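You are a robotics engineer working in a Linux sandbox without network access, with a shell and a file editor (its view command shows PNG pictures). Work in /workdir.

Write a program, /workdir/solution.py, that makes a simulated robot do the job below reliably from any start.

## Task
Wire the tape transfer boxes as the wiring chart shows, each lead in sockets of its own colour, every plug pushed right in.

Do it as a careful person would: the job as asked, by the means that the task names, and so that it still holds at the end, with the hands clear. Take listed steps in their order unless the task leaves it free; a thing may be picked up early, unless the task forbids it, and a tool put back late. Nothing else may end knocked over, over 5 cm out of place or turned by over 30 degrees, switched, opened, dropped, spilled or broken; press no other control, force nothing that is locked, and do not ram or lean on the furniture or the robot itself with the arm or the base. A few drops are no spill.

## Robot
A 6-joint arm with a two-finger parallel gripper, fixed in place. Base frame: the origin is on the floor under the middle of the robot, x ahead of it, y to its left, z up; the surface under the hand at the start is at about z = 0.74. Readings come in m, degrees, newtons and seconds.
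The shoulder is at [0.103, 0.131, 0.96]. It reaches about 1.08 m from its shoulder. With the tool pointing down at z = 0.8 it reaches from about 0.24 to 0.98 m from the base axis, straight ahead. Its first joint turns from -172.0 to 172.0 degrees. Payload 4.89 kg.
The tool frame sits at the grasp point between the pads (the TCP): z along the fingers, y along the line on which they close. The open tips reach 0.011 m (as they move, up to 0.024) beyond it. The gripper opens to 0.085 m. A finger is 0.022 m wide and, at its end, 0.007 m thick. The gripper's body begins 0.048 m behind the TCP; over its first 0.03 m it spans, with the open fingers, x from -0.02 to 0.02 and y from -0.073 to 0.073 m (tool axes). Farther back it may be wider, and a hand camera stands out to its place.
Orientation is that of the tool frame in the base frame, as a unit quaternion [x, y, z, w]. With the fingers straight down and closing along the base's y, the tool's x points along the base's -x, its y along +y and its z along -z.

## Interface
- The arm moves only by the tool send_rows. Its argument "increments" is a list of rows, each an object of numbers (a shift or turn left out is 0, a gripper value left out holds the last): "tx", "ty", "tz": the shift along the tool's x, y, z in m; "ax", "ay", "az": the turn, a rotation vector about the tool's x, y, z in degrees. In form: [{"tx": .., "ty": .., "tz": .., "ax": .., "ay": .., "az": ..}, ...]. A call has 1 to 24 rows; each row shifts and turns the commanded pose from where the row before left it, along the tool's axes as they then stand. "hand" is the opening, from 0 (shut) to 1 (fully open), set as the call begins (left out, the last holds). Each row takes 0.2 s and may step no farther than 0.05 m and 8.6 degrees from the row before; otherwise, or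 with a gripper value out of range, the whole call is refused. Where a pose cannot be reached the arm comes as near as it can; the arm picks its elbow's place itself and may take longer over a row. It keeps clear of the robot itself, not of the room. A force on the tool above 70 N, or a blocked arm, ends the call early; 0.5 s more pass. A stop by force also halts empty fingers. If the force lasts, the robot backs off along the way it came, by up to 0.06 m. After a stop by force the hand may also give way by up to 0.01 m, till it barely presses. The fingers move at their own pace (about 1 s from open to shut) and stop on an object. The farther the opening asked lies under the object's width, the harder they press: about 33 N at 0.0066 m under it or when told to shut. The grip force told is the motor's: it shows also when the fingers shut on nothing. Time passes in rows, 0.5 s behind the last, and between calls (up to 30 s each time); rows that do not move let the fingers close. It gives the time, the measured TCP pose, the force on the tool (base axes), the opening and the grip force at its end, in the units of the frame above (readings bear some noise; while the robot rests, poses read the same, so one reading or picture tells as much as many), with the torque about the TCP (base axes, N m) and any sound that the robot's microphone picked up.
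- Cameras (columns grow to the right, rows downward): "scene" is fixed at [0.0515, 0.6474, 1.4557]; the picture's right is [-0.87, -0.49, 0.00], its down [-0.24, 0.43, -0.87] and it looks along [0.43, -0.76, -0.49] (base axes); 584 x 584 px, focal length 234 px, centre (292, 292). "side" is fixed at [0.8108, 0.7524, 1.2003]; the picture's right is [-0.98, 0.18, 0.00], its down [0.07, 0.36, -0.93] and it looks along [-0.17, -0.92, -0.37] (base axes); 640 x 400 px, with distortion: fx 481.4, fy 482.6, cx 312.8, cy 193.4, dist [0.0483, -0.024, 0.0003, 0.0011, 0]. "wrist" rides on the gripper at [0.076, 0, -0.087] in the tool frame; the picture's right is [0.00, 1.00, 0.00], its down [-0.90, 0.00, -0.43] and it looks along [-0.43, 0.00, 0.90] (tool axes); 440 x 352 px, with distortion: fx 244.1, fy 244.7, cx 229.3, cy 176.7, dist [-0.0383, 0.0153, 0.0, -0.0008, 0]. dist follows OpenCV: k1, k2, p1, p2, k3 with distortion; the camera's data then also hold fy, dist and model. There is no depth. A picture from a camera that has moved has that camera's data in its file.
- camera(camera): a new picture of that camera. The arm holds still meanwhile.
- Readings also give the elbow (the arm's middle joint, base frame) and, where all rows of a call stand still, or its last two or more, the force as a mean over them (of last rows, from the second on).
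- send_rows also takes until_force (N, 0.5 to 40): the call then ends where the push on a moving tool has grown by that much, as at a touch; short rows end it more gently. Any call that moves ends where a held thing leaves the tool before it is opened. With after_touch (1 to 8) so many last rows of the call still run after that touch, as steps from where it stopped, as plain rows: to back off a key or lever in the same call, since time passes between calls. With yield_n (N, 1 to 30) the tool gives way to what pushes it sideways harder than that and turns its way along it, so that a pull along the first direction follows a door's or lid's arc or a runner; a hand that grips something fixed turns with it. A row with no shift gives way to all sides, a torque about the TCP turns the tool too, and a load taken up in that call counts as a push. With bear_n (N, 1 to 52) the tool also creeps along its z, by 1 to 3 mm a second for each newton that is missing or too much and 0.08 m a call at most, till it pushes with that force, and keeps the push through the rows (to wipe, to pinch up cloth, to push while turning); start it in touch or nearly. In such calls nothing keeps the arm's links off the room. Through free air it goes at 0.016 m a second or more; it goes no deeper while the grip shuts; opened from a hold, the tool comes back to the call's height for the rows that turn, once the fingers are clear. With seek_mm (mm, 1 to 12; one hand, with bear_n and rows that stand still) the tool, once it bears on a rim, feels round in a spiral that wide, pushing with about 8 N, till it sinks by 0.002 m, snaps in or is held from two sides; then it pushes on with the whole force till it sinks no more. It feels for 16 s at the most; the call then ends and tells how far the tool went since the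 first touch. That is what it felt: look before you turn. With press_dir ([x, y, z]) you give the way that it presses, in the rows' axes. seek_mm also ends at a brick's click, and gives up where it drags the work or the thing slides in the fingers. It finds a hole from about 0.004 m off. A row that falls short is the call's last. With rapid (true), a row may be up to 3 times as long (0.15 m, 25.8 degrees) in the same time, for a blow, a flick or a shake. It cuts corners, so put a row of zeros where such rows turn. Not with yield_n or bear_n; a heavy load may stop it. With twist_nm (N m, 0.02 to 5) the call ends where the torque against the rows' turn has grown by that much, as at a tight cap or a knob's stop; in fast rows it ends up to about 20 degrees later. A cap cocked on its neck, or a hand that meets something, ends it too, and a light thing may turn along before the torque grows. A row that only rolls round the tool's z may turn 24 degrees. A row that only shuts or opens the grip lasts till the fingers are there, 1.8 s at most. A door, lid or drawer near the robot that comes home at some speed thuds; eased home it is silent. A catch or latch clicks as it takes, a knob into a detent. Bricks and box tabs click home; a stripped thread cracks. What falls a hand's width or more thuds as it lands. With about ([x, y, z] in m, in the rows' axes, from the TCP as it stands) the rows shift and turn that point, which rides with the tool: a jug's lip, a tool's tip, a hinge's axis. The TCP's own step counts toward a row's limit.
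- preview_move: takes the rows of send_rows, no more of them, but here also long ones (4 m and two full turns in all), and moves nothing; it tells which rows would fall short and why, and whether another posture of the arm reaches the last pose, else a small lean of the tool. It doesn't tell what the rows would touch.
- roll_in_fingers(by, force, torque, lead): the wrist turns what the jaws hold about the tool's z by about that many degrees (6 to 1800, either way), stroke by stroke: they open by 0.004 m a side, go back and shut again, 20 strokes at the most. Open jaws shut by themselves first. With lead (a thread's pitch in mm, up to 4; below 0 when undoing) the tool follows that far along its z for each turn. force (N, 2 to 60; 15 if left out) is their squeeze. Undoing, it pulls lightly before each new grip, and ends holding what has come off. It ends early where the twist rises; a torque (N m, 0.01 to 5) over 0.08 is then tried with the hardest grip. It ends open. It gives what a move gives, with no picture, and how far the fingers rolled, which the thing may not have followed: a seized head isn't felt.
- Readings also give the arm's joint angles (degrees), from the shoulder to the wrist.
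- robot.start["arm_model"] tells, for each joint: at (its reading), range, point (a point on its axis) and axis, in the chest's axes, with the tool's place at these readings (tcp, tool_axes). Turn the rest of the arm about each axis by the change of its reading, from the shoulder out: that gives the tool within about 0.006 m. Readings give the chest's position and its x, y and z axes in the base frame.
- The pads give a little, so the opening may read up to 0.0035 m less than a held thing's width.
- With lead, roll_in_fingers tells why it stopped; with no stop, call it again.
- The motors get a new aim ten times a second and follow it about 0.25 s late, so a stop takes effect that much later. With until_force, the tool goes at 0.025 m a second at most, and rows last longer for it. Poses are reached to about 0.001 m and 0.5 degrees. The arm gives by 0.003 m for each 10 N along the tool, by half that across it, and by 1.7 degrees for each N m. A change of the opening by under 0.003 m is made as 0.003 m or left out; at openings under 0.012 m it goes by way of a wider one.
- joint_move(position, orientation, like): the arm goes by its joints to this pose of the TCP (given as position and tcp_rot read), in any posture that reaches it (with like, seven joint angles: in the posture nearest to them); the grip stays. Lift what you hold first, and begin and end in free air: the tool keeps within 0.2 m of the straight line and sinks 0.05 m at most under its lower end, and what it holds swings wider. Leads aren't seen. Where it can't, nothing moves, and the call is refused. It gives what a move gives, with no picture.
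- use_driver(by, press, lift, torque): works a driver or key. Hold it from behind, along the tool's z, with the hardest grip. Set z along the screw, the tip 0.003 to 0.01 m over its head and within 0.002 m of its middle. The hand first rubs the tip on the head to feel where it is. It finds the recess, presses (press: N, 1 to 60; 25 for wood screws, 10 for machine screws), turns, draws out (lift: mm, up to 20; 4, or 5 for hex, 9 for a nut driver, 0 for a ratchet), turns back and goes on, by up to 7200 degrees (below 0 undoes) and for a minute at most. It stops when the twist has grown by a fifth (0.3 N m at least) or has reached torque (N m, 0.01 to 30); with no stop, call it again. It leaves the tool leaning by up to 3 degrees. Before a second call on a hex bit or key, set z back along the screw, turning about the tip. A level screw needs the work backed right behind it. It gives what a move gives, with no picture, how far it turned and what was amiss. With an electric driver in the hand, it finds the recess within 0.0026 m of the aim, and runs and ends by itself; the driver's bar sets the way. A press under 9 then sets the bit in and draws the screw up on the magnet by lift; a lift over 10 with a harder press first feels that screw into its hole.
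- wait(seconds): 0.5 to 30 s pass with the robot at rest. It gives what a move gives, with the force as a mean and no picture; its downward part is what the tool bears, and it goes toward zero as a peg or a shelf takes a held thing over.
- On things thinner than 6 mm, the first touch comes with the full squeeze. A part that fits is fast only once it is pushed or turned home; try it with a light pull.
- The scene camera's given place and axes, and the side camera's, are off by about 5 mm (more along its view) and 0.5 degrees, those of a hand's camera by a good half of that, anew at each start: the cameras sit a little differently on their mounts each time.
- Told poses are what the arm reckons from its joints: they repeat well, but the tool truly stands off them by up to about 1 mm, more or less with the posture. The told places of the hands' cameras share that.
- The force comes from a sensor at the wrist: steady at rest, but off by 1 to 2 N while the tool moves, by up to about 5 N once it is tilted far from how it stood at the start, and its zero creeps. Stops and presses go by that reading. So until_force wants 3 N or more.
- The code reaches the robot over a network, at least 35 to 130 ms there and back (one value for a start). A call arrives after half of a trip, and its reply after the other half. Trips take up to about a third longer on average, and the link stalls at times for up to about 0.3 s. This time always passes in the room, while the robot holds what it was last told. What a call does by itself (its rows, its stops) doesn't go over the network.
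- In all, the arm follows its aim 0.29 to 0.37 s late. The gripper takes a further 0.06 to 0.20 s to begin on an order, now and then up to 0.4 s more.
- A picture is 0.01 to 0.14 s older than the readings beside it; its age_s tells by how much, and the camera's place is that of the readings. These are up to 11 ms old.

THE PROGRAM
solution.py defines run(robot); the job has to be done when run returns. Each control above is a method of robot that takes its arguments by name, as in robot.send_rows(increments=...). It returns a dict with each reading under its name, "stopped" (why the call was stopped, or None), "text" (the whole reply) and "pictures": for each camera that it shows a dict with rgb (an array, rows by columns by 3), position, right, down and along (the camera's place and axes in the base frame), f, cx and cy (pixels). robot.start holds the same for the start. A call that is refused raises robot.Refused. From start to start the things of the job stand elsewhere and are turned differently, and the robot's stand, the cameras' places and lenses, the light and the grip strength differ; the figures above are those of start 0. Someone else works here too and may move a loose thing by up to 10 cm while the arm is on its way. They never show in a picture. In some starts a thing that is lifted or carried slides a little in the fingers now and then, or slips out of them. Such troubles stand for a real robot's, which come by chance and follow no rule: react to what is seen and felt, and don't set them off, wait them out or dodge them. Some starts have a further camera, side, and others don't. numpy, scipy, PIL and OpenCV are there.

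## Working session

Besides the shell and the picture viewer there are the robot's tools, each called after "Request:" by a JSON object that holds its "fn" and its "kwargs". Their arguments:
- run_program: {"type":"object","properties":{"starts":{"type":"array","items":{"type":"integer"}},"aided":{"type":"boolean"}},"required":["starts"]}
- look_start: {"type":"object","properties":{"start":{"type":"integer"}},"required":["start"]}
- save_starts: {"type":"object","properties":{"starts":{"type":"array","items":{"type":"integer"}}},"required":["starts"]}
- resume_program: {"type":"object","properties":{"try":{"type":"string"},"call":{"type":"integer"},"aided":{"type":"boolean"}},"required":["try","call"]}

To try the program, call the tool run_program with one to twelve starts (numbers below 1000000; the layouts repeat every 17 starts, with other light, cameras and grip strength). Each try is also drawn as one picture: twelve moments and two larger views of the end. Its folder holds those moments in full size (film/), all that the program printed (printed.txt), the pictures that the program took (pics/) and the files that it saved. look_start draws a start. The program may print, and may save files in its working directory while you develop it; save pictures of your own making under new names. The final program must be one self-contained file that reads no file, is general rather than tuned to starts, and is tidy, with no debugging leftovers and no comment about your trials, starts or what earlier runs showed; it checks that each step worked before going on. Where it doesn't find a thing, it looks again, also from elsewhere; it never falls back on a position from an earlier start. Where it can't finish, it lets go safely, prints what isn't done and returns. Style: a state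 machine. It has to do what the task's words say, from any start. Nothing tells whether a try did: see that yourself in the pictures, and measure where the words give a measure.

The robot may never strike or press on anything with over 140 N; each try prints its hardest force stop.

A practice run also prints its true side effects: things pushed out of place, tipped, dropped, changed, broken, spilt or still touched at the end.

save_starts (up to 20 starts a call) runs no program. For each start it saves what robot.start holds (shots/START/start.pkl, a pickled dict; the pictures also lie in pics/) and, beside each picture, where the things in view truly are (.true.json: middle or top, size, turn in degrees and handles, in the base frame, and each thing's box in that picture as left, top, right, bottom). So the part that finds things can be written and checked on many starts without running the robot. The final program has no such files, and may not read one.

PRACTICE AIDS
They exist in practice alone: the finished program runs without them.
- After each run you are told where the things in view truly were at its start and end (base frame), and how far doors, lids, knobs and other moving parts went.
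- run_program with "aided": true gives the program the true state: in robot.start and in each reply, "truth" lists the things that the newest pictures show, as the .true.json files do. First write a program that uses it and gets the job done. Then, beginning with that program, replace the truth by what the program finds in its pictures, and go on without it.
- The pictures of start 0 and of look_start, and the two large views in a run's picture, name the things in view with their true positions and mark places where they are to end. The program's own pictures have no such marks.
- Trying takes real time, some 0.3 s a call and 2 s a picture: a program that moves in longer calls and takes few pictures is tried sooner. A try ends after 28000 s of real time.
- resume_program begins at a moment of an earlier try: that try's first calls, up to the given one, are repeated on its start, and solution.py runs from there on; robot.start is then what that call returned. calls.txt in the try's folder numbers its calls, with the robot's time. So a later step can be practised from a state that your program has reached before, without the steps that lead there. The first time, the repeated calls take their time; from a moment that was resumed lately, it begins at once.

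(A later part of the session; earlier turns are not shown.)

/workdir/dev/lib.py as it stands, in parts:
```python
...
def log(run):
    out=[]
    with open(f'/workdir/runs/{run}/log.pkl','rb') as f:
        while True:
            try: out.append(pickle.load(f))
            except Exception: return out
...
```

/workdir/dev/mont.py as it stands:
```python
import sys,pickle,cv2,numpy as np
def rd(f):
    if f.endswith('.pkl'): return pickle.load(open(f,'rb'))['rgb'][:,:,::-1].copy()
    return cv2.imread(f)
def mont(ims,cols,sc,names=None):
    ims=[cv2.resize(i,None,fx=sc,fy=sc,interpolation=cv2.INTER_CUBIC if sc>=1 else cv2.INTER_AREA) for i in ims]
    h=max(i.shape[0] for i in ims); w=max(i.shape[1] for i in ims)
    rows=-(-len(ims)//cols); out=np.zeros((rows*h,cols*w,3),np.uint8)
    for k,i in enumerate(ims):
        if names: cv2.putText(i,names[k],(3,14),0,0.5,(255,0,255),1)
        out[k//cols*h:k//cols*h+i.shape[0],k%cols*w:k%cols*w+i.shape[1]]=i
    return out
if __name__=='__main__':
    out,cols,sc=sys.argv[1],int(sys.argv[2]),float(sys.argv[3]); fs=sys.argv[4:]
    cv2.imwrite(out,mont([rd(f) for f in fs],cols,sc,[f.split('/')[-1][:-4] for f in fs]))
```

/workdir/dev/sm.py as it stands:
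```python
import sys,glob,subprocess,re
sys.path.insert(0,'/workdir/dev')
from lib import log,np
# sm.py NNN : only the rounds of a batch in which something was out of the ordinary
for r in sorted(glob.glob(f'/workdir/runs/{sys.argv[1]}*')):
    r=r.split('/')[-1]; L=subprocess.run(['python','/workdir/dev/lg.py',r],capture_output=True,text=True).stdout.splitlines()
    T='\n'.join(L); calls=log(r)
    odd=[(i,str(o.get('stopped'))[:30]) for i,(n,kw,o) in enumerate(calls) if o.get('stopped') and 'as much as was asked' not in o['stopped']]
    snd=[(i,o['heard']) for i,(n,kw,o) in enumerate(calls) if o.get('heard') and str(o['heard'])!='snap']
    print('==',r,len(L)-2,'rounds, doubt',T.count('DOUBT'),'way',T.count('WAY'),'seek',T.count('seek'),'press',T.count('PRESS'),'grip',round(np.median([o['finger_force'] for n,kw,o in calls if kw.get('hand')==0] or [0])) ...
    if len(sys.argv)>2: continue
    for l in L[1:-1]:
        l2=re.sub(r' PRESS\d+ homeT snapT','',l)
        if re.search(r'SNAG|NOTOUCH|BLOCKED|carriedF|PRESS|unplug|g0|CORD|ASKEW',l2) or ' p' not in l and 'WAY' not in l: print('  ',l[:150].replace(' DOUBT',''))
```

Request:
{"fn": "run_program", "kwargs": {"starts": [76,77,78,80,83,84,85,86,87,88,89,92]}}

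```text
start 76: the program ran to its end; ended at 1477 s after 727 calls; force stops 0; side effects: none; picture: runs/033_start76/film.png
truly, at the start (base frame, m): yellow lead middle [0.902, 0.13, 0.742]; yellow plug middle [1.026, 0.098, 0.746], turned -115.0 degrees; yellow plug middle [1.005, 0.055, 0.746], turned -115.0 degrees; white lead middle [0.716, 0.068, 0.744]; white plug middle [0.817, -0.019, 0.746], turned -136.0 degrees; white plug middle [0.774, -0.035, 0.746], turned -132.0 degrees; red lead middle [0.761, 0.129, 0.742]; red plug middle [0.883, 0.092, 0.746], turned -118.0 degrees; red plug middle [0.861, 0.049, 0.746], turned -118.0 degrees; yellow lead middle [0.67, 0.038, 0.743]; yellow plug middle [0.722, -0.078, 0.746], turned -165.0 degrees; yellow plug middle [0.663, -0.092, 0.746], turned -174.0 degrees; white lead middle [0.544, -0.143, 0.742]; white plug middle [0.637, -0.23, 0.746], turned -144.0 degrees; white plug middle [0.598, -0.258, 0.746], turned -144.0 degrees; red lead middle [0.667, -0.103, 0.744]
truly, at the end (base frame, m): yellow lead middle [0.916, 0.087, 0.759]; yellow plug middle [1.059, 0.064, 0.78], turned -135.0 degrees; yellow plug middle [0.938, -0.058, 0.78], turned -135.0 degrees; white lead middle [0.86, 0.016, 0.76]; white plug middle [1.028, 0.032, 0.78], turned -134.0 degrees; white plug middle [0.863, -0.133, 0.78], turned -135.0 degrees; red lead middle [0.846, -0.004, 0.76]; red plug middle [0.997, 0.001, 0.78], turned -135.0 degrees; red plug middle [0.832, -0.164, 0.78], turned -135.0 degrees; yellow lead middle [0.735, -0.128, 0.76]; yellow plug middle [0.906, -0.089, 0.78], turned -134.0 degrees; yellow plug middle [0.726, -0.269, 0.78], turned -134.0 degrees; white lead middle [0.665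, -0.162, 0.759]; white plug middle [0.8, -0.195, 0.78], turned -135.0 degrees; white plug middle [0.695, -0.3, 0.78], turned -135.0 degrees; red lead middle [0.656, -0.186, 0.764]
Done: all leads are plugged in as the chart shows.

start 77: the program ran to its end; ended at 1403 s after 759 calls; force stops 0; side effects: none; picture: runs/033_start77/film.png
truly, at the start (base frame, m): yellow lead middle [0.874, 0.303, 0.742]; yellow plug middle [0.986, 0.242, 0.746], turned -129.0 degrees; yellow plug middle [0.956, 0.205, 0.746], turned -129.0 degrees; white lead middle [0.78, 0.168, 0.742]; white plug middle [0.845, 0.058, 0.746], turned -159.0 degrees; white plug middle [0.799, 0.041, 0.746], turned -161.0 degrees; red lead middle [0.795, 0.254, 0.743]; red plug middle [0.9, 0.172, 0.746], turned -134.0 degrees; red plug middle [0.857, 0.151, 0.746], turned -136.0 degrees; yellow lead middle [0.707, 0.078, 0.742]; yellow plug middle [0.777, -0.029, 0.746], turned -157.0 degrees; yellow plug middle [0.733, -0.047, 0.746], turned -157.0 degrees; white lead middle [0.52, -0.176, 0.742]; white plug middle [0.643, -0.209, 0.746], turned -113.0 degrees; white plug middle [0.621, -0.252, 0.746], turned -118.0 degrees; red lead middle [0.576, -0.023, 0.742]
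truly, at the end (base frame, m): yellow lead middle [0.914, 0.156, 0.761]; yellow plug middle [1.059, 0.135, 0.78], turned -135.0 degrees; yellow plug middle [0.938, 0.013, 0.78], turned -135.0 degrees; white lead middle [0.866, 0.092, 0.759]; white plug middle [1.028, 0.103, 0.78], turned -134.0 degrees; white plug middle [0.863, -0.062, 0.78], turned -135.0 degrees; red lead middle [0.843, 0.073, 0.761]; red plug middle [0.997, 0.072, 0.78], turned -135.0 degrees; red plug middle [0.832, -0.093, 0.78], turned -135.0 degrees; yellow lead middle [0.741, -0.034, 0.759]; yellow plug middle [0.906, -0.018, 0.78], turned -135.0 degrees; yellow plug middle [0.726, -0.199, 0.78], turned -135.0 degrees; white lead middle [0.649, -0.156, 0.767]; white plug middle [0.8, -0.125, 0.78], turned -134.0 degrees; white plug middle [0.695, -0.23, 0.78], turned -135.0 degrees; red lead middle [0.623, -0.207, 0.769]
Done: all leads are plugged in as the chart shows.

start 78: the program ran to its end; ended at 1174 s after 614 calls; force stops 0; side effects: none; picture: runs/033_start78/film.png
truly, at the start (base frame, m): yellow lead middle [0.74, 0.098, 0.744]; yellow plug middle [0.861, 0.059, 0.746], turned -120.0 degrees; yellow plug middle [0.837, 0.013, 0.747], turned -119.0 degrees; white lead middle [0.59, -0.017, 0.742]; white plug middle [0.703, -0.077, 0.746], turned -129.0 degrees; white plug middle [0.672, -0.114, 0.746], turned -129.0 degrees; red lead middle [0.826, 0.042, 0.742]; red plug middle [0.899, -0.063, 0.746], turned -156.0 degrees; red plug middle [0.855, -0.082, 0.746], turned -156.0 degrees; yellow lead middle [0.445, -0.134, 0.743]; yellow plug middle [0.557, -0.194, 0.746], turned -130.0 degrees; yellow plug middle [0.526, -0.232, 0.746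], turned -129.0 degrees; white lead middle [0.479, -0.311, 0.742]; white plug middle [0.585, -0.38, 0.746], turned -132.0 degrees; white plug middle [0.553, -0.416, 0.746], turned -133.0 degrees; red lead middle [0.52, -0.174, 0.742]
truly, at the end (base frame, m): yellow lead middle [0.804, -0.025, 0.76]; yellow plug middle [0.953, -0.042, 0.78], turned -135.0 degrees; yellow plug middle [0.832, -0.164, 0.78], turned -135.0 degrees; white lead middle [0.756, -0.087, 0.763]; white plug middle [0.922, -0.074, 0.78], turned -135.0 degrees; white plug middle [0.757, -0.239, 0.78], turned -135.0 degrees; red lead middle [0.739, -0.103, 0.762]; red plug middle [0.891, -0.105, 0.78], turned -135.0 degrees; red plug middle [0.726, -0.27, 0.78], turned -135.0 degrees; yellow lead middle [0.635, -0.21, 0.762]; yellow plug middle [0.8, -0.195, 0.78], turned -135.0 degrees; yellow plug middle [0.62, -0.375, 0.78], turned -135.0 degrees; white lead middle [0.548, -0.281, 0.76]; white plug middle [0.694, -0.301, 0.78], turned -135.0 degrees; white plug middle [0.589, -0.407, 0.78], turned -135.0 degrees; red lead middle [0.531, -0.296, 0.761]
Done: all leads are plugged in as the chart shows.

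start 80: the program ran to its end; ended at 1354 s after 687 calls; force stops 0; side effects: none; picture: runs/033_start80/film.png
truly, at the start (base frame, m): yellow lead middle [0.632, 0.459, 0.742]; yellow plug middle [0.76, 0.466, 0.746], turned -97.0 degrees; yellow plug middle [0.753, 0.418, 0.746], turned -97.0 degrees; white lead middle [0.593, 0.261, 0.742]; white plug middle [0.715, 0.247, 0.746], turned -105.0 degrees; white plug middle [0.709, 0.198, 0.746], turned -110.0 degrees; red lead middle [0.618, 0.345, 0.742]; red plug middle [0.743, 0.374, 0.746], turned -87.0 degrees; red plug middle [0.744, 0.325, 0.746], turned -89.0 degrees; yellow lead middle [0.566, 0.105, 0.743]; yellow plug middle [0.695, 0.128, 0.746], turned -87.0 degrees; yellow plug middle [0.687, 0.087, 0.747], turned -85.0 degrees; white lead middle [0.601, -0.06, 0.742]; white plug middle [0.728, -0.056, 0.746], turned -99.0 degrees; white plug middle [0.721, -0.104, 0.746], turned -99.0 degrees; red lead middle [0.639, 0.04, 0.744]
truly, at the end (base frame, m): yellow lead middle [0.687, 0.35, 0.757]; yellow plug middle [0.804, 0.444, 0.78], turned -90.0 degrees; yellow plug middle [0.804, 0.272, 0.78], turned -90.0 degrees; white lead middle [0.696, 0.277, 0.76]; white plug middle [0.804, 0.4, 0.78], turned -90.0 degrees; white plug middle [0.804, 0.166, 0.78], turned -90.0 degrees; red lead middle [0.696, 0.252, 0.76]; red plug middle [0.804, 0.356, 0.78], turned -90.0 degrees; red plug middle [0.804, 0.122, 0.78], turned -90.0 degrees; yellow lead middle [0.697, 0.097, 0.763]; yellow plug middle [0.804, 0.228, 0.78], turned -90.0 degrees; yellow plug middle [0.804, -0.027, 0.78], turned -90.0 degrees; white lead middle [0.685, -0.001, 0.759]; white plug middle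 [0.804, 0.078, 0.78], turned -90.0 degrees; white plug middle [0.804, -0.071, 0.78], turned -90.0 degrees; red lead middle [0.686, -0.022, 0.76]
Done: all leads are plugged in as the chart shows.

start 83: the program ran to its end; ended at 1121 s after 589 calls; force stops 0; side effects: none; picture: runs/033_start83/film.png
truly, at the start (base frame, m): yellow lead middle [0.801, 0.145, 0.742]; yellow plug middle [0.898, 0.062, 0.746], turned -142.0 degrees; yellow plug middle [0.86, 0.032, 0.746], turned -142.0 degrees; white lead middle [0.578, -0.012, 0.742]; white plug middle [0.677, -0.091, 0.746], turned -140.0 degrees; white plug middle [0.641, -0.123, 0.746], turned -140.0 degrees; red lead middle [0.718, 0.083, 0.742]; red plug middle [0.823, 0.011, 0.746], turned -135.0 degrees; red plug middle [0.789, -0.022, 0.746], turned -135.0 degrees; yellow lead middle [0.614, -0.152, 0.743]; yellow plug middle [0.735, -0.188, 0.746], turned -117.0 degrees; yellow plug middle [0.716, -0.231, 0.746], turned -124.0 degrees; white lead middle [0.486, -0.247, 0.742]; white plug middle [0.576, -0.338, 0.746], turned -146.0 degrees; white plug middle [0.536, -0.364, 0.746], turned -146.0 degrees; red lead middle [0.581, -0.181, 0.745]
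truly, at the end (base frame, m): yellow lead middle [0.845, 0.016, 0.76]; yellow plug middle [0.988, -0.007, 0.78], turned -135.0 degrees; yellow plug middle [0.867, -0.129, 0.78], turned -135.0 degrees; white lead middle [0.791, -0.05, 0.762]; white plug middle [0.957, -0.038, 0.78], turned -134.0 degrees; white plug middle [0.792, -0.204, 0.78], turned -135.0 degrees; red lead middle [0.772, -0.071, 0.761]; red plug middle [0.926, -0.069, 0.78], turned -135.0 degrees; red plug middle [0.761, -0.235, 0.78], turned -135.0 degrees; yellow lead middle [0.676, -0.199, 0.768]; yellow plug middle [0.836, -0.16, 0.78], turned -135.0 degrees; yellow plug middle [0.655, -0.34, 0.78], turned -135.0 degrees; white lead middle [0.596, -0.23, 0.766]; white plug middle [0.73, -0.266, 0.78], turned -135.0 degrees; white plug middle [0.624, -0.371, 0.78], turned -135.0 degrees; red lead middle [0.624, -0.261, 0.769]
Done: all leads are plugged in as the chart shows.

start 84: the program ran to its end; ended at 1316 s after 700 calls; force stops 0; side effects: none; picture: runs/033_start84/film.png
truly, at the start (base frame, m): yellow lead middle [0.795, 0.206, 0.742]; yellow plug middle [0.858, 0.095, 0.746], turned -161.0 degrees; yellow plug middle [0.813, 0.079, 0.746], turned -161.0 degrees; white lead middle [0.592, -0.008, 0.742]; white plug middle [0.684, -0.1, 0.746], turned -142.0 degrees; white plug middle [0.642, -0.123, 0.746], turned -146.0 degrees; red lead middle [0.819, 0.022, 0.742]; red plug middle [0.939, -0.028, 0.746], turned -128.0 degrees; red plug middle [0.909, -0.066, 0.746], turned -128.0 degrees; yellow lead middle [0.649, -0.107, 0.745]; yellow plug middle [0.761, -0.163, 0.746], turned -125.0 degrees; yellow plug middle [0.733, -0.203, 0.746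], turned -125.0 degrees; white lead middle [0.492, -0.274, 0.742]; white plug middle [0.6, -0.341, 0.746], turned -133.0 degrees; white plug middle [0.568, -0.376, 0.746], turned -133.0 degrees; red lead middle [0.566, -0.132, 0.742]
truly, at the end (base frame, m): yellow lead middle [0.843, 0.013, 0.758]; yellow plug middle [0.988, -0.007, 0.78], turned -135.0 degrees; yellow plug middle [0.867, -0.129, 0.78], turned -135.0 degrees; white lead middle [0.797, -0.076, 0.773]; white plug middle [0.957, -0.039, 0.78], turned -134.0 degrees; white plug middle [0.792, -0.204, 0.78], turned -135.0 degrees; red lead middle [0.799, -0.078, 0.765]; red plug middle [0.926, -0.069, 0.78], turned -135.0 degrees; red plug middle [0.761, -0.235, 0.78], turned -135.0 degrees; yellow lead middle [0.723, -0.163, 0.77]; yellow plug middle [0.836, -0.16, 0.78], turned -135.0 degrees; yellow plug middle [0.656, -0.34, 0.78], turned -136.0 degrees; white lead middle [0.584, -0.244, 0.761]; white plug middle [0.73, -0.266, 0.78], turned -135.0 degrees; white plug middle [0.624, -0.371, 0.78], turned -135.0 degrees; red lead middle [0.568, -0.259, 0.76]
Done: all leads are plugged in as the chart shows.

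start 85: the program ran to its end; ended at 2142 s after 1119 calls; force stops 0; side effects: none; picture: runs/033_start85/film.png
truly, at the start (base frame, m): yellow lead middle [0.767, 0.162, 0.742]; yellow plug middle [0.895, 0.16, 0.746], turned -102.0 degrees; yellow plug middle [0.885, 0.113, 0.746], turned -102.0 degrees; white lead middle [0.597, 0.066, 0.743]; white plug middle [0.692, -0.023, 0.746], turned -141.0 degrees; white plug middle [0.641, -0.053, 0.746], turned -150.0 degrees; red lead middle [0.72, 0.042, 0.742]; red plug middle [0.833, -0.017, 0.746], turned -128.0 degrees; red plug middle [0.804, -0.055, 0.746], turned -128.0 degrees; yellow lead middle [0.644, -0.031, 0.742]; yellow plug middle [0.739, -0.117, 0.746], turned -142.0 degrees; yellow plug middle [0.701, -0.145, 0.746], turned -143.0 degrees; white lead middle [0.494, -0.166, 0.742]; white plug middle [0.589, -0.252, 0.746], turned -143.0 degrees; white plug middle [0.55, -0.281, 0.746], turned -143.0 degrees; red lead middle [0.588, -0.086, 0.742]
truly, at the end (base frame, m): yellow lead middle [0.844, 0.085, 0.759]; yellow plug middle [0.988, 0.063, 0.78], turned -135.0 degrees; yellow plug middle [0.867, -0.058, 0.78], turned -135.0 degrees; white lead middle [0.798, 0.028, 0.762]; white plug middle [0.957, 0.032, 0.78], turned -135.0 degrees; white plug middle [0.792, -0.133, 0.78], turned -135.0 degrees; red lead middle [0.766, -0.004, 0.759]; red plug middle [0.926, 0.001, 0.78], turned -135.0 degrees; red plug middle [0.761, -0.164, 0.78], turned -135.0 degrees; yellow lead middle [0.671, -0.105, 0.761]; yellow plug middle [0.836, -0.089, 0.78], turned -135.0 degrees; yellow plug middle [0.655, -0.269, 0.78], turned -135.0 degrees; white lead middle [0.589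, -0.168, 0.761]; white plug middle [0.73, -0.195, 0.78], turned -135.0 degrees; white plug middle [0.624, -0.301, 0.78], turned -135.0 degrees; red lead middle [0.575, -0.184, 0.759]
Done: all leads are plugged in as the chart shows.

start 86: the program ran to its end; ended at 1393 s after 713 calls; force stops 0; side effects: none; picture: runs/033_start86/film.png
truly, at the start (base frame, m): yellow lead middle [0.949, 0.242, 0.739]; yellow plug middle [1.017, 0.133, 0.746], turned -160.0 degrees; yellow plug middle [0.972, 0.117, 0.746], turned -160.0 degrees; white lead middle [0.754, 0.063, 0.742]; white plug middle [0.844, -0.027, 0.746], turned -146.0 degrees; white plug middle [0.804, -0.054, 0.746], turned -146.0 degrees; red lead middle [0.857, 0.077, 0.742]; red plug middle [0.978, 0.035, 0.746], turned -120.0 degrees; red plug middle [0.954, -0.006, 0.746], turned -120.0 degrees; yellow lead middle [0.635, 0.024, 0.742]; yellow plug middle [0.726, -0.066, 0.746], turned -145.0 degrees; yellow plug middle [0.686, -0.093, 0.746], turned -146.0 degrees; white lead middle [0.532, -0.18, 0.743]; white plug middle [0.633, -0.258, 0.746], turned -138.0 degrees; white plug middle [0.596, -0.289, 0.746], turned -139.0 degrees; red lead middle [0.595, -0.17, 0.743]
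truly, at the end (base frame, m): yellow lead middle [0.897, 0.044, 0.762]; yellow plug middle [1.059, 0.063, 0.78], turned -134.0 degrees; yellow plug middle [0.937, -0.058, 0.78], turned -135.0 degrees; white lead middle [0.866, 0.026, 0.761]; white plug middle [1.028, 0.032, 0.78], turned -134.0 degrees; white plug middle [0.863, -0.133, 0.78], turned -135.0 degrees; red lead middle [0.849, 0.002, 0.761]; red plug middle [0.997, 0.001, 0.78], turned -135.0 degrees; red plug middle [0.832, -0.164, 0.78], turned -136.0 degrees; yellow lead middle [0.738, -0.108, 0.76]; yellow plug middle [0.906, -0.089, 0.78], turned -135.0 degrees; yellow plug middle [0.726, -0.269, 0.78], turned -135.0 degrees; white lead middle [0.657, -0.175, 0.761]; white plug middle [0.8, -0.195, 0.78], turned -135.0 degrees; white plug middle [0.695, -0.301, 0.78], turned -135.0 degrees; red lead middle [0.631, -0.198, 0.758]
Done: all leads are plugged in as the chart shows.

start 87: the program ran to its end; ended at 1459 s after 769 calls; force stops 0; side effects: none; picture: runs/033_start87/film.png
truly, at the start (base frame, m): yellow lead middle [0.795, 0.169, 0.741]; yellow plug middle [0.86, 0.059, 0.746], turned -161.0 degrees; yellow plug middle [0.814, 0.043, 0.746], turned -161.0 degrees; white lead middle [0.523, -0.054, 0.742]; white plug middle [0.631, -0.121, 0.746], turned -133.0 degrees; white plug middle [0.595, -0.16, 0.746], turned -134.0 degrees; red lead middle [0.666, 0.063, 0.742]; red plug middle [0.777, -0.001, 0.746], turned -131.0 degrees; red plug middle [0.745, -0.038, 0.746], turned -131.0 degrees; yellow lead middle [0.634, -0.134, 0.743]; yellow plug middle [0.75, -0.186, 0.746], turned -124.0 degrees; yellow plug middle [0.723, -0.226, 0.746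], turned -124.0 degrees; white lead middle [0.416, -0.325, 0.742]; white plug middle [0.532, -0.377, 0.746], turned -125.0 degrees; white plug middle [0.505, -0.416, 0.746], turned -125.0 degrees; red lead middle [0.503, -0.172, 0.742]
truly, at the end (base frame, m): yellow lead middle [0.802, -0.036, 0.76]; yellow plug middle [0.953, -0.043, 0.78], turned -135.0 degrees; yellow plug middle [0.832, -0.164, 0.78], turned -135.0 degrees; white lead middle [0.767, -0.075, 0.762]; white plug middle [0.922, -0.074, 0.78], turned -135.0 degrees; white plug middle [0.757, -0.239, 0.78], turned -135.0 degrees; red lead middle [0.73, -0.11, 0.759]; red plug middle [0.891, -0.105, 0.78], turned -135.0 degrees; red plug middle [0.725, -0.27, 0.78], turned -135.0 degrees; yellow lead middle [0.636, -0.21, 0.761]; yellow plug middle [0.8, -0.195, 0.78], turned -135.0 degrees; yellow plug middle [0.62, -0.375, 0.78], turned -135.0 degrees; white lead middle [0.548, -0.28, 0.76]; white plug middle [0.694, -0.301, 0.78], turned -135.0 degrees; white plug middle [0.589, -0.407, 0.78], turned -135.0 degrees; red lead middle [0.534, -0.293, 0.76]
Done: all leads are plugged in as the chart shows.

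start 88: the program ran to its end; ended at 1502 s after 710 calls; force stops 0; side effects: none; picture: runs/033_start88/film.png
truly, at the start (base frame, m): yellow lead middle [0.786, 0.23, 0.744]; yellow plug middle [0.911, 0.208, 0.746], turned -113.0 degrees; yellow plug middle [0.9, 0.177, 0.746], turned -102.0 degrees; white lead middle [0.685, 0.071, 0.744]; white plug middle [0.801, 0.02, 0.746], turned -124.0 degrees; white plug middle [0.775, -0.019, 0.746], turned -126.0 degrees; red lead middle [0.834, 0.144, 0.743]; red plug middle [0.946, 0.071, 0.746], turned -128.0 degrees; red plug middle [0.907, 0.048, 0.746], turned -130.0 degrees; yellow lead middle [0.639, 0.079, 0.745]; yellow plug middle [0.683, -0.034, 0.746], turned -167.0 degrees; yellow plug middle [0.642, -0.054, 0.746], turned -169.0 degrees; white lead middle [0.492, -0.213, 0.742]; white plug middle [0.613, -0.253, 0.746], turned -119.0 degrees; white plug middle [0.59, -0.295, 0.746], turned -119.0 degrees; red lead middle [0.619, -0.067, 0.742]
truly, at the end (base frame, m): yellow lead middle [0.871, 0.101, 0.764]; yellow plug middle [1.024, 0.099, 0.78], turned -135.0 degrees; yellow plug middle [0.902, -0.023, 0.78], turned -135.0 degrees; white lead middle [0.841, 0.037, 0.769]; white plug middle [0.993, 0.068, 0.78], turned -135.0 degrees; white plug middle [0.827, -0.098, 0.78], turned -135.0 degrees; red lead middle [0.851, 0.032, 0.771]; red plug middle [0.796, -0.129, 0.78], turned 44.0 degrees; red plug middle [0.962, 0.037, 0.78], turned 44.0 degrees; yellow lead middle [0.777, -0.074, 0.776]; yellow plug middle [0.871, -0.054, 0.78], turned -134.0 degrees; yellow plug middle [0.691, -0.234, 0.78], turned -136.0 degrees; white lead middle [0.621, -0.137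, 0.761]; white plug middle [0.765, -0.16, 0.78], turned -135.0 degrees; white plug middle [0.658, -0.264, 0.78], turned -135.0 degrees; red lead middle [0.586, -0.175, 0.76]
Done: all leads are plugged in as the chart shows.

start 89: the program ran to its end; ended at 1062 s after 568 calls; force stops 0; side effects: none; picture: runs/033_start89/film.png
truly, at the start (base frame, m): yellow lead middle [0.719, 0.141, 0.742]; yellow plug middle [0.833, 0.084, 0.746], turned -127.0 degrees; yellow plug middle [0.804, 0.045, 0.746], turned -127.0 degrees; white lead middle [0.571, -0.001, 0.742]; white plug middle [0.687, -0.055, 0.746], turned -126.0 degrees; white plug middle [0.658, -0.094, 0.746], turned -126.0 degrees; red lead middle [0.674, 0.06, 0.742]; red plug middle [0.782, -0.009, 0.746], turned -134.0 degrees; red plug middle [0.749, -0.044, 0.746], turned -134.0 degrees; yellow lead middle [0.519, -0.076, 0.742]; yellow plug middle [0.622, -0.152, 0.746], turned -137.0 degrees; yellow plug middle [0.587, -0.184, 0.746], turned -137.0 degrees; white lead middle [0.391, -0.226, 0.742]; white plug middle [0.468, -0.328, 0.746], turned -154.0 degrees; white plug middle [0.424, -0.349, 0.746], turned -154.0 degrees; red lead middle [0.466, -0.202, 0.742]
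truly, at the end (base frame, m): yellow lead middle [0.773, 0.015, 0.76]; yellow plug middle [0.918, -0.007, 0.78], turned -135.0 degrees; yellow plug middle [0.796, -0.129, 0.78], turned -135.0 degrees; white lead middle [0.721, -0.05, 0.761]; white plug middle [0.887, -0.038, 0.78], turned -135.0 degrees; white plug middle [0.721, -0.204, 0.78], turned -135.0 degrees; red lead middle [0.702, -0.07, 0.761]; red plug middle [0.856, -0.069, 0.78], turned -135.0 degrees; red plug middle [0.69, -0.235, 0.78], turned -135.0 degrees; yellow lead middle [0.6, -0.175, 0.761]; yellow plug middle [0.765, -0.16, 0.78], turned -135.0 degrees; yellow plug middle [0.585, -0.34, 0.78], turned -135.0 degrees; white lead middle [0.523, -0.233, 0.759]; white plug middle [0.659, -0.266, 0.78], turned -135.0 degrees; white plug middle [0.554, -0.371, 0.78], turned -135.0 degrees; red lead middle [0.491, -0.265, 0.759]
Done: all leads are plugged in as the chart shows.

start 92: the program ran to its end; ended at 1570 s after 827 calls; force stops 0; side effects: none; picture: runs/033_start92/film.png
truly, at the start (base frame, m): yellow lead middle [0.802, 0.281, 0.742]; yellow plug middle [0.926, 0.252, 0.746], turned -114.0 degrees; yellow plug middle [0.907, 0.208, 0.746], turned -114.0 degrees; white lead middle [0.714, 0.093, 0.742]; white plug middle [0.832, 0.045, 0.746], turned -123.0 degrees; white plug middle [0.805, 0.005, 0.746], turned -123.0 degrees; red lead middle [0.787, 0.162, 0.742]; red plug middle [0.907, 0.118, 0.746], turned -121.0 degrees; red plug middle [0.883, 0.077, 0.746], turned -121.0 degrees; yellow lead middle [0.616, 0.098, 0.742]; yellow plug middle [0.712, 0.004, 0.746], turned -139.0 degrees; yellow plug middle [0.665, -0.011, 0.746], turned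 -143.0 degrees; white lead middle [0.466, -0.128, 0.744]; white plug middle [0.598, -0.128, 0.746], turned -98.0 degrees; white plug middle [0.58, -0.173, 0.746], turned -101.0 degrees; red lead middle [0.576, -0.017, 0.742]
truly, at the end (base frame, m): yellow lead middle [0.884, 0.196, 0.76]; yellow plug middle [1.023, 0.17, 0.78], turned -135.0 degrees; yellow plug middle [0.902, 0.048, 0.78], turned -135.0 degrees; white lead middle [0.828, 0.128, 0.761]; white plug middle [0.991, 0.14, 0.78], turned -135.0 degrees; white plug middle [0.827, -0.027, 0.78], turned -136.0 degrees; red lead middle [0.811, 0.111, 0.76]; red plug middle [0.962, 0.107, 0.78], turned -135.0 degrees; red plug middle [0.796, -0.058, 0.78], turned -136.0 degrees; yellow lead middle [0.706, 0.001, 0.761]; yellow plug middle [0.871, 0.017, 0.78], turned -134.0 degrees; yellow plug middle [0.691, -0.163, 0.78], turned -135.0 degrees; white lead middle [0.608, -0.11, 0.761]; white plug middle [0.765, -0.089, 0.78], turned -134.0 degrees; white plug middle [0.659, -0.195, 0.78], turned -135.0 degrees; red lead middle [0.597, -0.089, 0.755]
Done: all leads are plugged in as the chart shows.
```

```bash
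cd /workdir; ls runs/033_start88 runs/033_start88/film | head -40; python dev/sm.py 033; grep -n -E "pop|^press|gone|found seated" runs/033_start88/log.txt | cut -c1-170 | head -30
```

```text
runs/033_start88:
calls.txt
dump.pkl
film
film.png
log.pkl
log.txt
pics
printed.txt
solution.py

runs/033_start88/film:
00_0s.png
01_52s.png
02_90s.png
03_171s.png
04_254s.png
05_354s.png
06_505s.png
07_699s.png
08_913s.png
09_1144s.png
10_1342s.png
11_1502s.png
== 033_start76 25 rounds, doubt 2 way 4 seek 3 press 1 grip 31 [(643, 'stopped in row 10: it sank and'), (680, 'stopped in row 10: it sank and'), (712, 'stopped in row 10: it sank and')] []  () real 2239
   5:n151 0.94 r 265 6 0 c CORD c1.1 a-34 y-40 t-0.9 g2.9 SPOT -146 300 y-38 SHEDT
   15:n413 0.96 r 113 8 0 c CORD c1.2 a-70 y11 t-1.0 g2.9 SPOT -170 119 y-4 SHEDT
   20:n560 2.96 w -69 15 0 c CORD c1.2 a-34 y41 t-1.1 g2.9 SPOT -188 -96 y35 SHEDT
   21:n585 1.21 w -65 15 0 q s0.82 sq c0.1 a0 y73 t-1.2 g12 carriedF roll0 SPOT -135 -72 y45
== 033_start77 24 rounds, doubt 6 way 4 seek 1 press 1 grip 38 [(735, 'stopped in row 10: it sank and')] []  () real 2109
   9:n258 0.75 w 167 5 0 c CORD c1.1 a-34 y-38 t-0.5 g2.6 SPOT -53 192 y-36 SHEDT
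   15:n411 2.07 w -69 7 0 a s0.84 ASKEW c0.7 a12 y21 t-0.2 g12.5 SPOT -60 -44 y25
   21:n622 2.53 w -22 13 0 a s0.65 ASKEW c1.0 a12 y62 t9.2 g0
   22:n665 0.75 w -19 13 0 a s0.60 ASKEW c0.6 a6 y63 t-0.7 g11.9 SPOT -105 -11 y45
== 033_start78 21 rounds, doubt 3 way 4 seek 1 press 0 grip 37 [(599, 'stopped in row 10: it sank and')] []  () real 1786
   15:n414 2.88 r 36 11 1 q s0.98 CORD WAY c1.1 a-34 y5 t0.5 g3 SPOT -275 149 y0 SHEDT
   19:n552 1.08 r 174 8 0 c CORD c1.2 a-40 y60 t0.4 g3 SPOT -117 131 y58 SHEDT
== 033_start80 22 rounds, doubt 4 way 2 seek 1 press 4 grip 43 [(247, 'stopped in row 4: the held thi'), (329, 'stopped in row 10: it sank and')] []  () real 1970
   7:n209 1.04 r 438 2 0 a s0.93 ASKEW c0.7 a-11 y33 t-1.0 g10 SPOT -60 382 y33 SNAG SHEDT
   8:n255 1.5 r 441 2 0 c CORD c1.1 a-46 y51 t-0.6 g1.9 SPOT -44 387 y58 SHEDT
   9:n292 0.45 r 409 2 0 q s0.94 sq c0.2 a-5 y29 t-1.1 g12.7 e3.28 seek23.3 F0 p21.9 PRESS2 homeF snapF PRESS2 homeF snapF PRESS2 homeF snapF
   10:n354 1.02 r 391 2 1 q s0.81 ASKEW WAY c1.0 a12 y-16 t-0.4 g12.4 SPOT -60 202 y-16
   15:n484 1.14 y 69 9 0 c CORD c1.4 a-118 y-55 t-0.4 g1.6 SPOT -218 86 y-55 SHEDT
== 033_start83 21 rounds, doubt 1 way 5 seek 0 press 1 grip 36 [] []  () real 1667
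== 033_start84 24 rounds, doubt 4 way 5 seek 2 press 0 grip 35 [(191, 'stopped in row 10: it sank and'), (397, 'stopped in row 10: it sank and')] []  () real 2087
   11:n350 0.84 r 451 2 0 a s0.93 ASKEW c0.8 a-11 y35 t0.9 g12.4 SPOT -60 380 y35
   18:n528 1.42 y -247 12 0 a s0.97 ASKEW c0.8 a12 y-1 t1.2 g12.4 SPOT -120 -223 y9
   22:n635 1.3 w 84 5 0 c CORD c1.6 a-148 y-82 t1.0 g2.7 SPOT -166 229 y-81 SNAG SHEDT
== 033_start85 33 rounds, doubt 15 way 4 seek 0 press 0 grip 34 [] []  () real 2885
   12:n527 2.32 y 539 0 0 c CORD c1.2 a-58 y65 t0.0 g2.7 SPOT -120 485 y60 SHEDT
   18:n700 0.84 w 140 5 0 c CORD c1.1 a-46 y-77 t-0.5 g2.7 SPOT -211 193 y-66 SHEDT
   20:n750 3.2 w -117 15 0 c CORD c1.6 a-154 y59 t-0.7 g3.2 SPOT -162 -193 y51 SNAG SHEDF SHEDT
   21:n778 3.67 w -133 15 0 c CORD c2.3 a-118 y61 BLOCKED SHEDT
   22:n793 3.74 w -135 15 0 c CORD c2.5 a-130 y61 t-0.7 g3.2 SPOT -134 -173 y42 SNAG SHEDF SHEDT
   23:n821 3.74 w -168 15 0 c CORD c2.5 a-154 y67 t-0.7 g2.7 SPOT -128 -181 y34 SHEDT
   24:n861 4.65 w -170 15 0 a s0.89 ASKEW c1.9 a12 y85 t-1.1 g12.8 SPOT -150 -145 y45
   25:n903 3 w -161 15 0 c CORD c1.5 a-130 y71 t-0.6 g2.7 SPOT -161 -182 y58 SHEDT
   26:n925 3.03 w -197 15 0 c CORD c1.9 a-106 y71 t-0.7 g2.3 SPOT -172 -225 y62 SHEDT
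   27:n948 1.95 w -224 15 0 c CORD c1.3 a-64 y67 t-0.8 g2.7 SPOT -195 -264 y73 SHEDT
   28:n971 2.86 w -266 13 0 c CORD c1.5 a-112 y16 t-1.0 g2.7 SPOT -131 -270 y9 SHEDT
   29:n993 3.03 w -257 13 0 c CORD c1.5 a-82 y21 t-0.9 g3.2 SPOT -235 -284 y18 SHEDT
   30:n1017 2.75 w -255 13 0 c CORD c1.2 a-34 y27 t-1.1 g2.7 SPOT -276 -291 y24 SHEDT
== 033_start86 26 rounds, doubt 2 way 5 seek 0 press 0 grip 39 [] []  () real 2092
   17:n477 2.59 r 349 6 0 c CORD c1.1 a-34 y3 t0.5 g2.3 SPOT -67 337 y6 SHEDT
   20:n553 3.2 r 65 11 0 c CORD c1.8 a-208 y-4 t0.6 g2.3 SPOT -69 72 y-16 SHEDT
   21:n576 3.13 r 85 11 0 c CORD c1.7 a-172 y31 t0.4 g2.1 SPOT -109 80 y8 SHEDT
   22:n599 3.01 r 83 11 0 c CORD c1.5 a-130 y29 t0.5 g2.1 SPOT -245 -2 y59 SHEDT
   24:n651 0.56 r 91 8 0 a s0.92 ASKEW c0.7 a12 y58 t0.7 g12.4 SPOT -135 124 y45
== 033_start87 24 rounds, doubt 7 way 3 seek 1 press 3 grip 43 [(610, 'stopped in row 4: the held thi')] []  () real 2022
   11:n324 1.39 r -39 11 0 c CORD c1.5 a-142 y-67 t-0.7 g2.4 SPOT -144 -28 y-31 SHEDT
   13:n383 1.83 y -278 12 0 c CORD c1.3 a-82 y3 BLOCKED SHEDT
   14:n398 2.1 y -279 12 0 c CORD c1.4 a-106 y10 t-0.7 g2.4 SPOT -208 -292 y8 SHEDT
   18:n517 2.16 y 127 9 1 q s0.88 ASKEW WAY c0.8 a-11 y1 t-0.8 g11.9 SPOT -225 134 y0
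   20:n568 2.65 w 166 1 0 q s0.65 sq c0.3 a-5 y-23 t-1.1 g11.1 e-0.5 seek23.9 F2 p23.8 PRESS1 homeF snapF PRESS1 homeF snapF PRESS1 homeF snapF
   22:n685 0.67 w 471 1 0 a s0.80 ASKEW c1.0 a12 y89 t-1.2 g11.9 SPOT -150 480 y45
== 033_start88 25 rounds, doubt 1 way 1 seek 1 press 1 grip 44 [(157, 'stopped in row 10: it sank and')] []  () real 2350
   5:n161 1.6 r 372 6 0 a s0.93 ASKEW c0.7 a12 y20 t0.0 g12.3 SPOT -120 396 y32 hop SNAG SHEDT
   6:n193 1.36 y 110 4 0 a s0.97 ASKEW c0.7 a-11 y68 t0.2 g12 SPOT -150 135 y-80
   12:n350 1.43 w -110 10 0 q s0.85 sq c0.0 a0 y-34 t-0.2 g12.3 e6.8 F12 p17.2 PRESS10 homeT snapF
   14:n410 1.16 r 102 8 0 c CORD c1.6 a-130 y37 t0.1 g2.1 SPOT -152 19 y38 SNAG SHEDF SHEDF SHEDT
   15:n442 1.06 r 107 8 0 c CORD c1.4 a-112 y54 t-0.1 g2.1 SPOT -133 23 y25 SHEDT
   16:n467 0.92 r 33 8 0 c CORD c1.3 a-76 y-89 t-0.1 g2.4 SPOT -189 -58 y69 SHEDT
   19:n547 0.87 r 348 2 0 c CORD c1.3 a-46 y-37 t0.0 g2.1 SPOT -41 351 y-57 hop SHEDT
   20:n570 2.71 r 466 2 0 c CORD c3.8 a-34 y18 t2.3 g2.4 SPOT -122 482 y16 hop SHEDT
   22:n622 2.89 y -356 12 0 c CORD c1.1 a-34 y-80 t0.2 g2.7 SPOT -163 -323 y-83 SHEDT
== 033_start89 20 rounds, doubt 1 way 3 seek 1 press 1 grip 38 [(306, 'stopped in row 10: it sank and')] []  () real 1543
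   12:n346 1.98 w 304 1 1 a s0.78 ASKEW c0.9 a-11 y38 t-0.2 g11.9 SPOT -105 273 y38
== 033_start92 28 rounds, doubt 5 way 3 seek 5 press 1 grip 40 [(127, 'stopped in row 10: it sank and'), (155, 'stopped in row 10: it sank and'), (422, 'stopped in row 10: it sank and'), (480, 'stopped in row 10: it sank and')] []  () real 2682
   4:n131 0.84 w 245 1 0 q s0.83 sq c0.0 a0 y11 t-0.5 g12.5 e3.69 seek10.5 F18 p14.1 PRESS1 homeT snapF
   15:n426 2.46 y -250 14 0 q s0.97 sq c0.1 a0 y-65 t-0.6 g12.5 carriedF roll0 SPOT -150 -250 y-45
   18:n511 4.56 w -98 15 0 c CORD c1.4 a-70 y-9 t-0.1 g2.3 SPOT -203 -158 y13 SNAG SHEDF SHEDF SHEDT
   19:n557 4.26 w -121 15 0 q s0.89 sq c3.1 a0 y-8 BLOCKED
   20:n575 3.51 w -116 15 0 c CORD c1.8 a-130 y12 t-5.7 g2.3 SPOT -164 -128 y25 hop SNAG SHEDF SHEDT
   21:n603 5.97 w -93 15 0 c CORD c3.4 a-34 y31 t3.6 g2.9 SPOT -62 -178 y32 hop SNAG SHEDT
   22:n641 3.2 w -130 15 0 c CORD c1.4 a-58 y19 t-0.0 g2.9 SPOT -138 -234 y31 hop SNAG SHEDT
   23:n682 5.16 w -71 15 0 a s0.66 ASKEW c1.5 a12 y25 BLOCKED
   24:n714 4.04 w -65 15 0 c CORD c2.4 a-148 y34 t-0.2 g2.9 SPOT -88 -80 y26 SHEDT
   26:n764 2.22 w -91 13 0 c CORD c2.9 a-142 y-88 t-0.2 g2.9 SPOT -170 -201 y60 SHEDT
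240:press 762.3 376
242:press 10 home True snap False
```

```bash
cd /workdir/dev && cat fin.py; python fin.py 033 0 6
```

```text
from lib import *
# fin.py NNN : the last survey of each run of a batch: whole bench with traced pairings' costs, and the strip of seated plugs
ims=[];names=[]
for r in sorted(glob.glob(f'/workdir/runs/{sys.argv[1]}*'))[slice(*map(int,sys.argv[2:])) if sys.argv[2:] else slice(None)]:
    run=r.split('/')[-1]; n=open(r+'/log.txt').read().count('\nleads '); d=dumps(run,'survey',[n-1])[n-1]
    im=mosaic(d['views'][:5],0.018,0.001,(0.53,-0.36),(0.0,-0.24)); c=0.0005; row=[]
    for k,s in enumerate(d['job']['sockets']):
        x,y=np.meshgrid(np.arange(-0.008,-0.048,-c),s[1]+np.arange(0.0135,-0.0135,-c)[:54],indexing='ij'); P=np.stack([x,y,np.full_like(x,0.04)],-1)
        v=max(d['views'][:5],key=lambda v:v.clear(v.project(P)).mean()-abs(v.centre[1]-s[1]))
        p=v.resample(P); p[int(0.0195/c),:10]=(0,255,0); p[int(0.0295/c),:10]=(255,0,0); row.append(p)
    row=np.hstack(row); row=np.pad(row,((0,0),(0,im.shape[1]-row.shape[1]),(0,0)))
    ims.append(np.vstack([row,im])); names.append(run[9:]); print(run,[round(l.cost) for l in d['job']['leads']])
show(ims,2,1,names)
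033_start76 [8, 12, 12, 12, 14, 14, 20, 16]
033_start77 [7, 18, 9, 8, 12, 18, 14, 18]
033_start78 [7, 15, 19, 9, 15, 9, 9, 25]
033_start80 [9, 19, 13, 9, 16, 18, 10, 17]
033_start83 [9, 13, 14, 31, 11, 65, 9, 10]
033_start84 [8, 19, 17, 61, 13, 14, 10, 17]
```

```bash
cd /workdir && sed -n 230,246p runs/033_start88/log.txt | cut -c1-170; grep -n -B12 -A2 "^press 1 home" runs/033_start92/log.txt | cut -c1-170; for r in runs/033_*; do echo $r $(grep '^press [0-9]* home' $r/log.txt | awk '{printf "%s:%s/%s ",$2,substr($4,1,1),substr($6,1,1)}'); done; grep -h "^  contact" runs/0[123]*/log.txt | awk '{print $2,$3}' | tr -d '[' | awk '{print $1}' | sort -n | tr '\n' ' '
```

```text
touch True -0.1705 [-0.39  0.09 -0.97]
grip 12.3 43.8 [0.49 0.07 0.1 ]
held [ 0.62 -0.   21.43] [-0.94  0.    0.34]
carry 743.2 369
carried True 0 12 [ 0.28 -0.71 -0.6 ] None
insert 752.5 371
  enter 10 tip [ 6.8   0.56 -0.25] F [-0.42 -0.42 -0.9 ] open 12 None {'snap': 9}
   felt 12.16 [ 4.05 -0.28 -0.4 ]
  push 10 tip [17.2   0.31 -0.2 ] F [ 0.49  2.48 -0.8 ] open 12 None {'snap': 9}
let_go 758.3 374
press 762.3 376
  contact [-29.72  -0.01  -1.02] F [-0.99 -0.85 -0.7 ] open 8.1 stopped in row 10: the force on the tool chan {'snap': 9}
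press 10 home True snap False
let_go 770.8 381
survey 775.1 383
leads y c10 #0 #3 | w c26 #1 #5 | y c47 #4 #9 | w c12 #7 #10 | w c13 #13 #15 | y c5 m47 -355/0.90 -363/0.88 | r c12 m69 51/0.96 96/0.87 | r c8 m47 371/0.95 347/0.92
plan 784.8 393
93-grip 12.5 39.2 [-1.77  0.5   0.8 ]
94-held [-0.13  0.   21.13] [-0.94  0.    0.33]
95-carry 282.1 150
96-carried True 0 12.5 [-1.2  -0.49  0.5 ] None
97-insert 297.2 153
98-  enter 1 tip [ 3.69 -0.84 -0.47] F [-1.27 -0.99  1.4 ] open 12.5 stopped in row 7: the force on the tool chang {'snap': 4}
99-  seek 1 tip [10.58 -1.08 -0.21] F [-2.19 -0.78  1.5 ] open 12.5 stopped in row 10: it sank and bears again, o {'snap': 4}
100-   felt 18.46 [ 7.38 -0.28  0.  ]
101-  push 1 tip [14.15 -1.37 -0.48] F [ 1.84  4.95 -3.2 ] open 12.5 None {'snap': 4}
102-let_go 305.9 157
103-press 310.2 159
104-  contact [-29.79  -0.44  -0.46] F [-2.34 -2.19 -0.6 ] open 8.1 stopped in row 9: the force on the tool chang {'snap': 4}
105:press 1 home True snap False
106-let_go 318.4 164
107-survey 322.7 166
runs/033_start76 15:T/T
runs/033_start77 13:T/T
runs/033_start78
runs/033_start80 2:F/F 2:F/F 2:F/F 15:T/T
runs/033_start83 0:T/T
runs/033_start84
runs/033_start85
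runs/033_start86
runs/033_start87 1:F/F 1:F/F 1:F/F
runs/033_start88 10:T/F
runs/033_start89 12:T/T
runs/033_start92 1:T/F
-37.83 -37.61 -37.51 -37.34 -37.34 -37.34 -37.2 -36.94 -36.87 -36.54 -35.52 -35.51 -35.37 -34.87 -34.73 -34.69 -34.5 -34.38 -34.35 -33.96 -33.67 -33.57 -33.26 -33.2 -33.15 -33.08 -32.92 -32.78 -32.48 -32.46 -32.41 -32.27 -32.21 -32.12 -31.98 -31.75 -31.33 -31.04 -30.68 -29.79 -29.72 -28.67 -28.28 -28.25 -28.24 -28.23 -28.12 -28.06 -28.03 -27.99 -27.97 -27.97 -27.95 -27.87 -27.87 -27.85 -27.79 -27.71 -27.53 -27.3 -27.25 -24.12 -23.99 -23.68 -23.63 -23.42 -23.24 -23. -22.87 -22.57 -22.5 -22.37 -22.27 -22.18 
```

View /workdir/v/m.png

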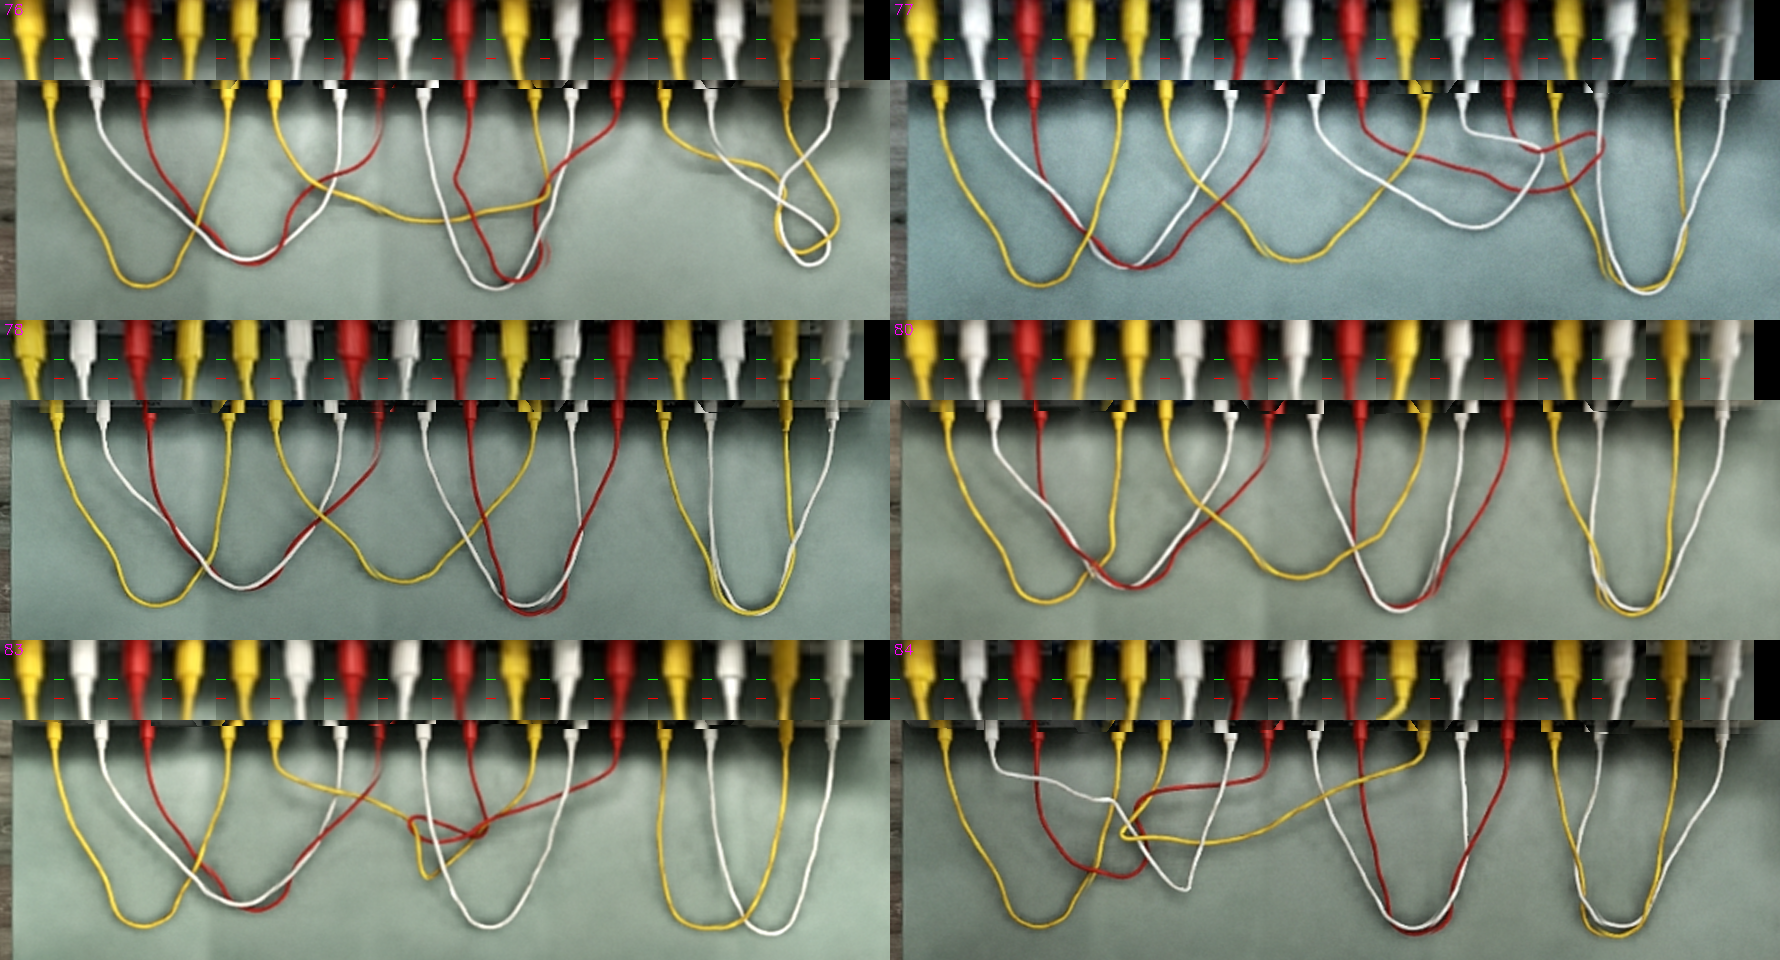

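```bash
cd /workdir/dev && python - <<'E'
from lib import *
for r in sorted(glob.glob('/workdir/runs/0[123][3678]_*')):
    run=r.split('/')[-1]
    if run[:3] not in('017','018','026','033'): continue
    L=log(run); s=sum(str(o.get('heard')).count('snap') for n,k,o in L); p=sum(str(o.get('heard')).count('pop') for n,k,o in L)
    other={str(o.get('heard')) for n,k,o in L}-{'None','snap','pop'}
    if s-p!=16 or other: print(run,s,p,other)
E
cd ..; grep -B9 -A16 "^  seek 2 " runs/033_start80/log.txt | cut -c1-150; grep -B9 -A8 "^  seek 1 " runs/033_start87/log.txt | cut -c1-150
```

```text
017_start43 15 0 set()
018_start54 16 0 {'thud'}
018_start56 0 0 set()
018_start58 14 0 {'thud'}
026_start71 16 1 set()
033_start88 15 0 set()
033_start92 15 0 set()
take 633.1 320
grasp True False 0.03 0.2222 2 [-23.73 405.79   6.  ] -5 29.19
touch True -1.083 [ 0.32  0.01 -1.88]
grip 12.7 43 [-6.6   1.69  1.8 ]
held [-5.06 -0.   25.54] [-0.9  -0.    0.43]
carry 642.2 325
carried True 0 12.4 [-0.2 -0.  -0.9] None
insert 650.9 327
  enter 2 tip [ 3.28 -0.64 -0.08] F [-0.1  0.2 -0.6] open 12.4 stopped in row 7: the force on the tool chang {'snap': 7}
  seek 2 tip [23.34  0.99 -5.6 ] F [-1.2  0.5 -0.8] open 12 stopped in row 10: it sank and bears again, o {'snap': 7}
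   felt 0.2003 [-0.54 -0.5   0.1 ]
  push 2 tip [21.94  1.49 -5.7 ] F [-0.1  0.5 -0.9] open 12 None {'snap': 7}
let_go 664.8 331
press 669.4 333
  contact [-22.87  -0.09  -0.6 ] F [-0.8  0.6 -0.4] open 7.9 None {'snap': 7}
press 2 home False snap False
let_go 678 338
press 682.2 340
  contact [-22.57   0.31  -0.2 ] F [-0.9  0.7 -0.2] open 7.9 None {'snap': 7}
press 2 home False snap False
let_go 690.4 345
press 694.6 347
  contact [-23.    -0.55  -0.13] F [-0.7  0.2 -0.7] open 7.9 None {'snap': 7}
press 2 home False snap False
let_go 703.2 352
survey 707.3 354
take 1155 600
grasp True False 0.023 0.3046 1 [-191.11  166.62    6.  ] -5 -23.37
touch True -1.073 [ 0.53 -0.23 -1.87]
grip 11.1 42.5 [ 0.35 -0.07  1.2 ]
held [-4.99 -0.   23.44] [-0.94 -0.    0.34]
carry 1164 605
carried True 0 11.1 [-3.46 -0.21  0.8 ] None
insert 1186 609
  enter 1 tip [-0.5   0.17 -1.08] F [ 0.85  0.14 -0.9 ] open 0 stopped in row 4: the held thing left the too {'snap': 14}
  seek 1 tip [23.93 -3.17 -2.95] F [-5.59  1.06  3.2 ] open 0 None {'snap': 14}
   felt 1.98 [-2.29  0.    0.1 ]
  push 1 tip [23.87 -3.14 -3.05] F [-5.44  1.48  2.2 ] open 0 None {'snap': 14}
let_go 1208 613
press 1213 615
  contact [-22.18   0.67  -0.51] F [ 1.13 -1.13 -0.5 ] open 8.1 None {'snap': 14}
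press 1 home False snap False
let_go 1221 620
press 1225 622
```

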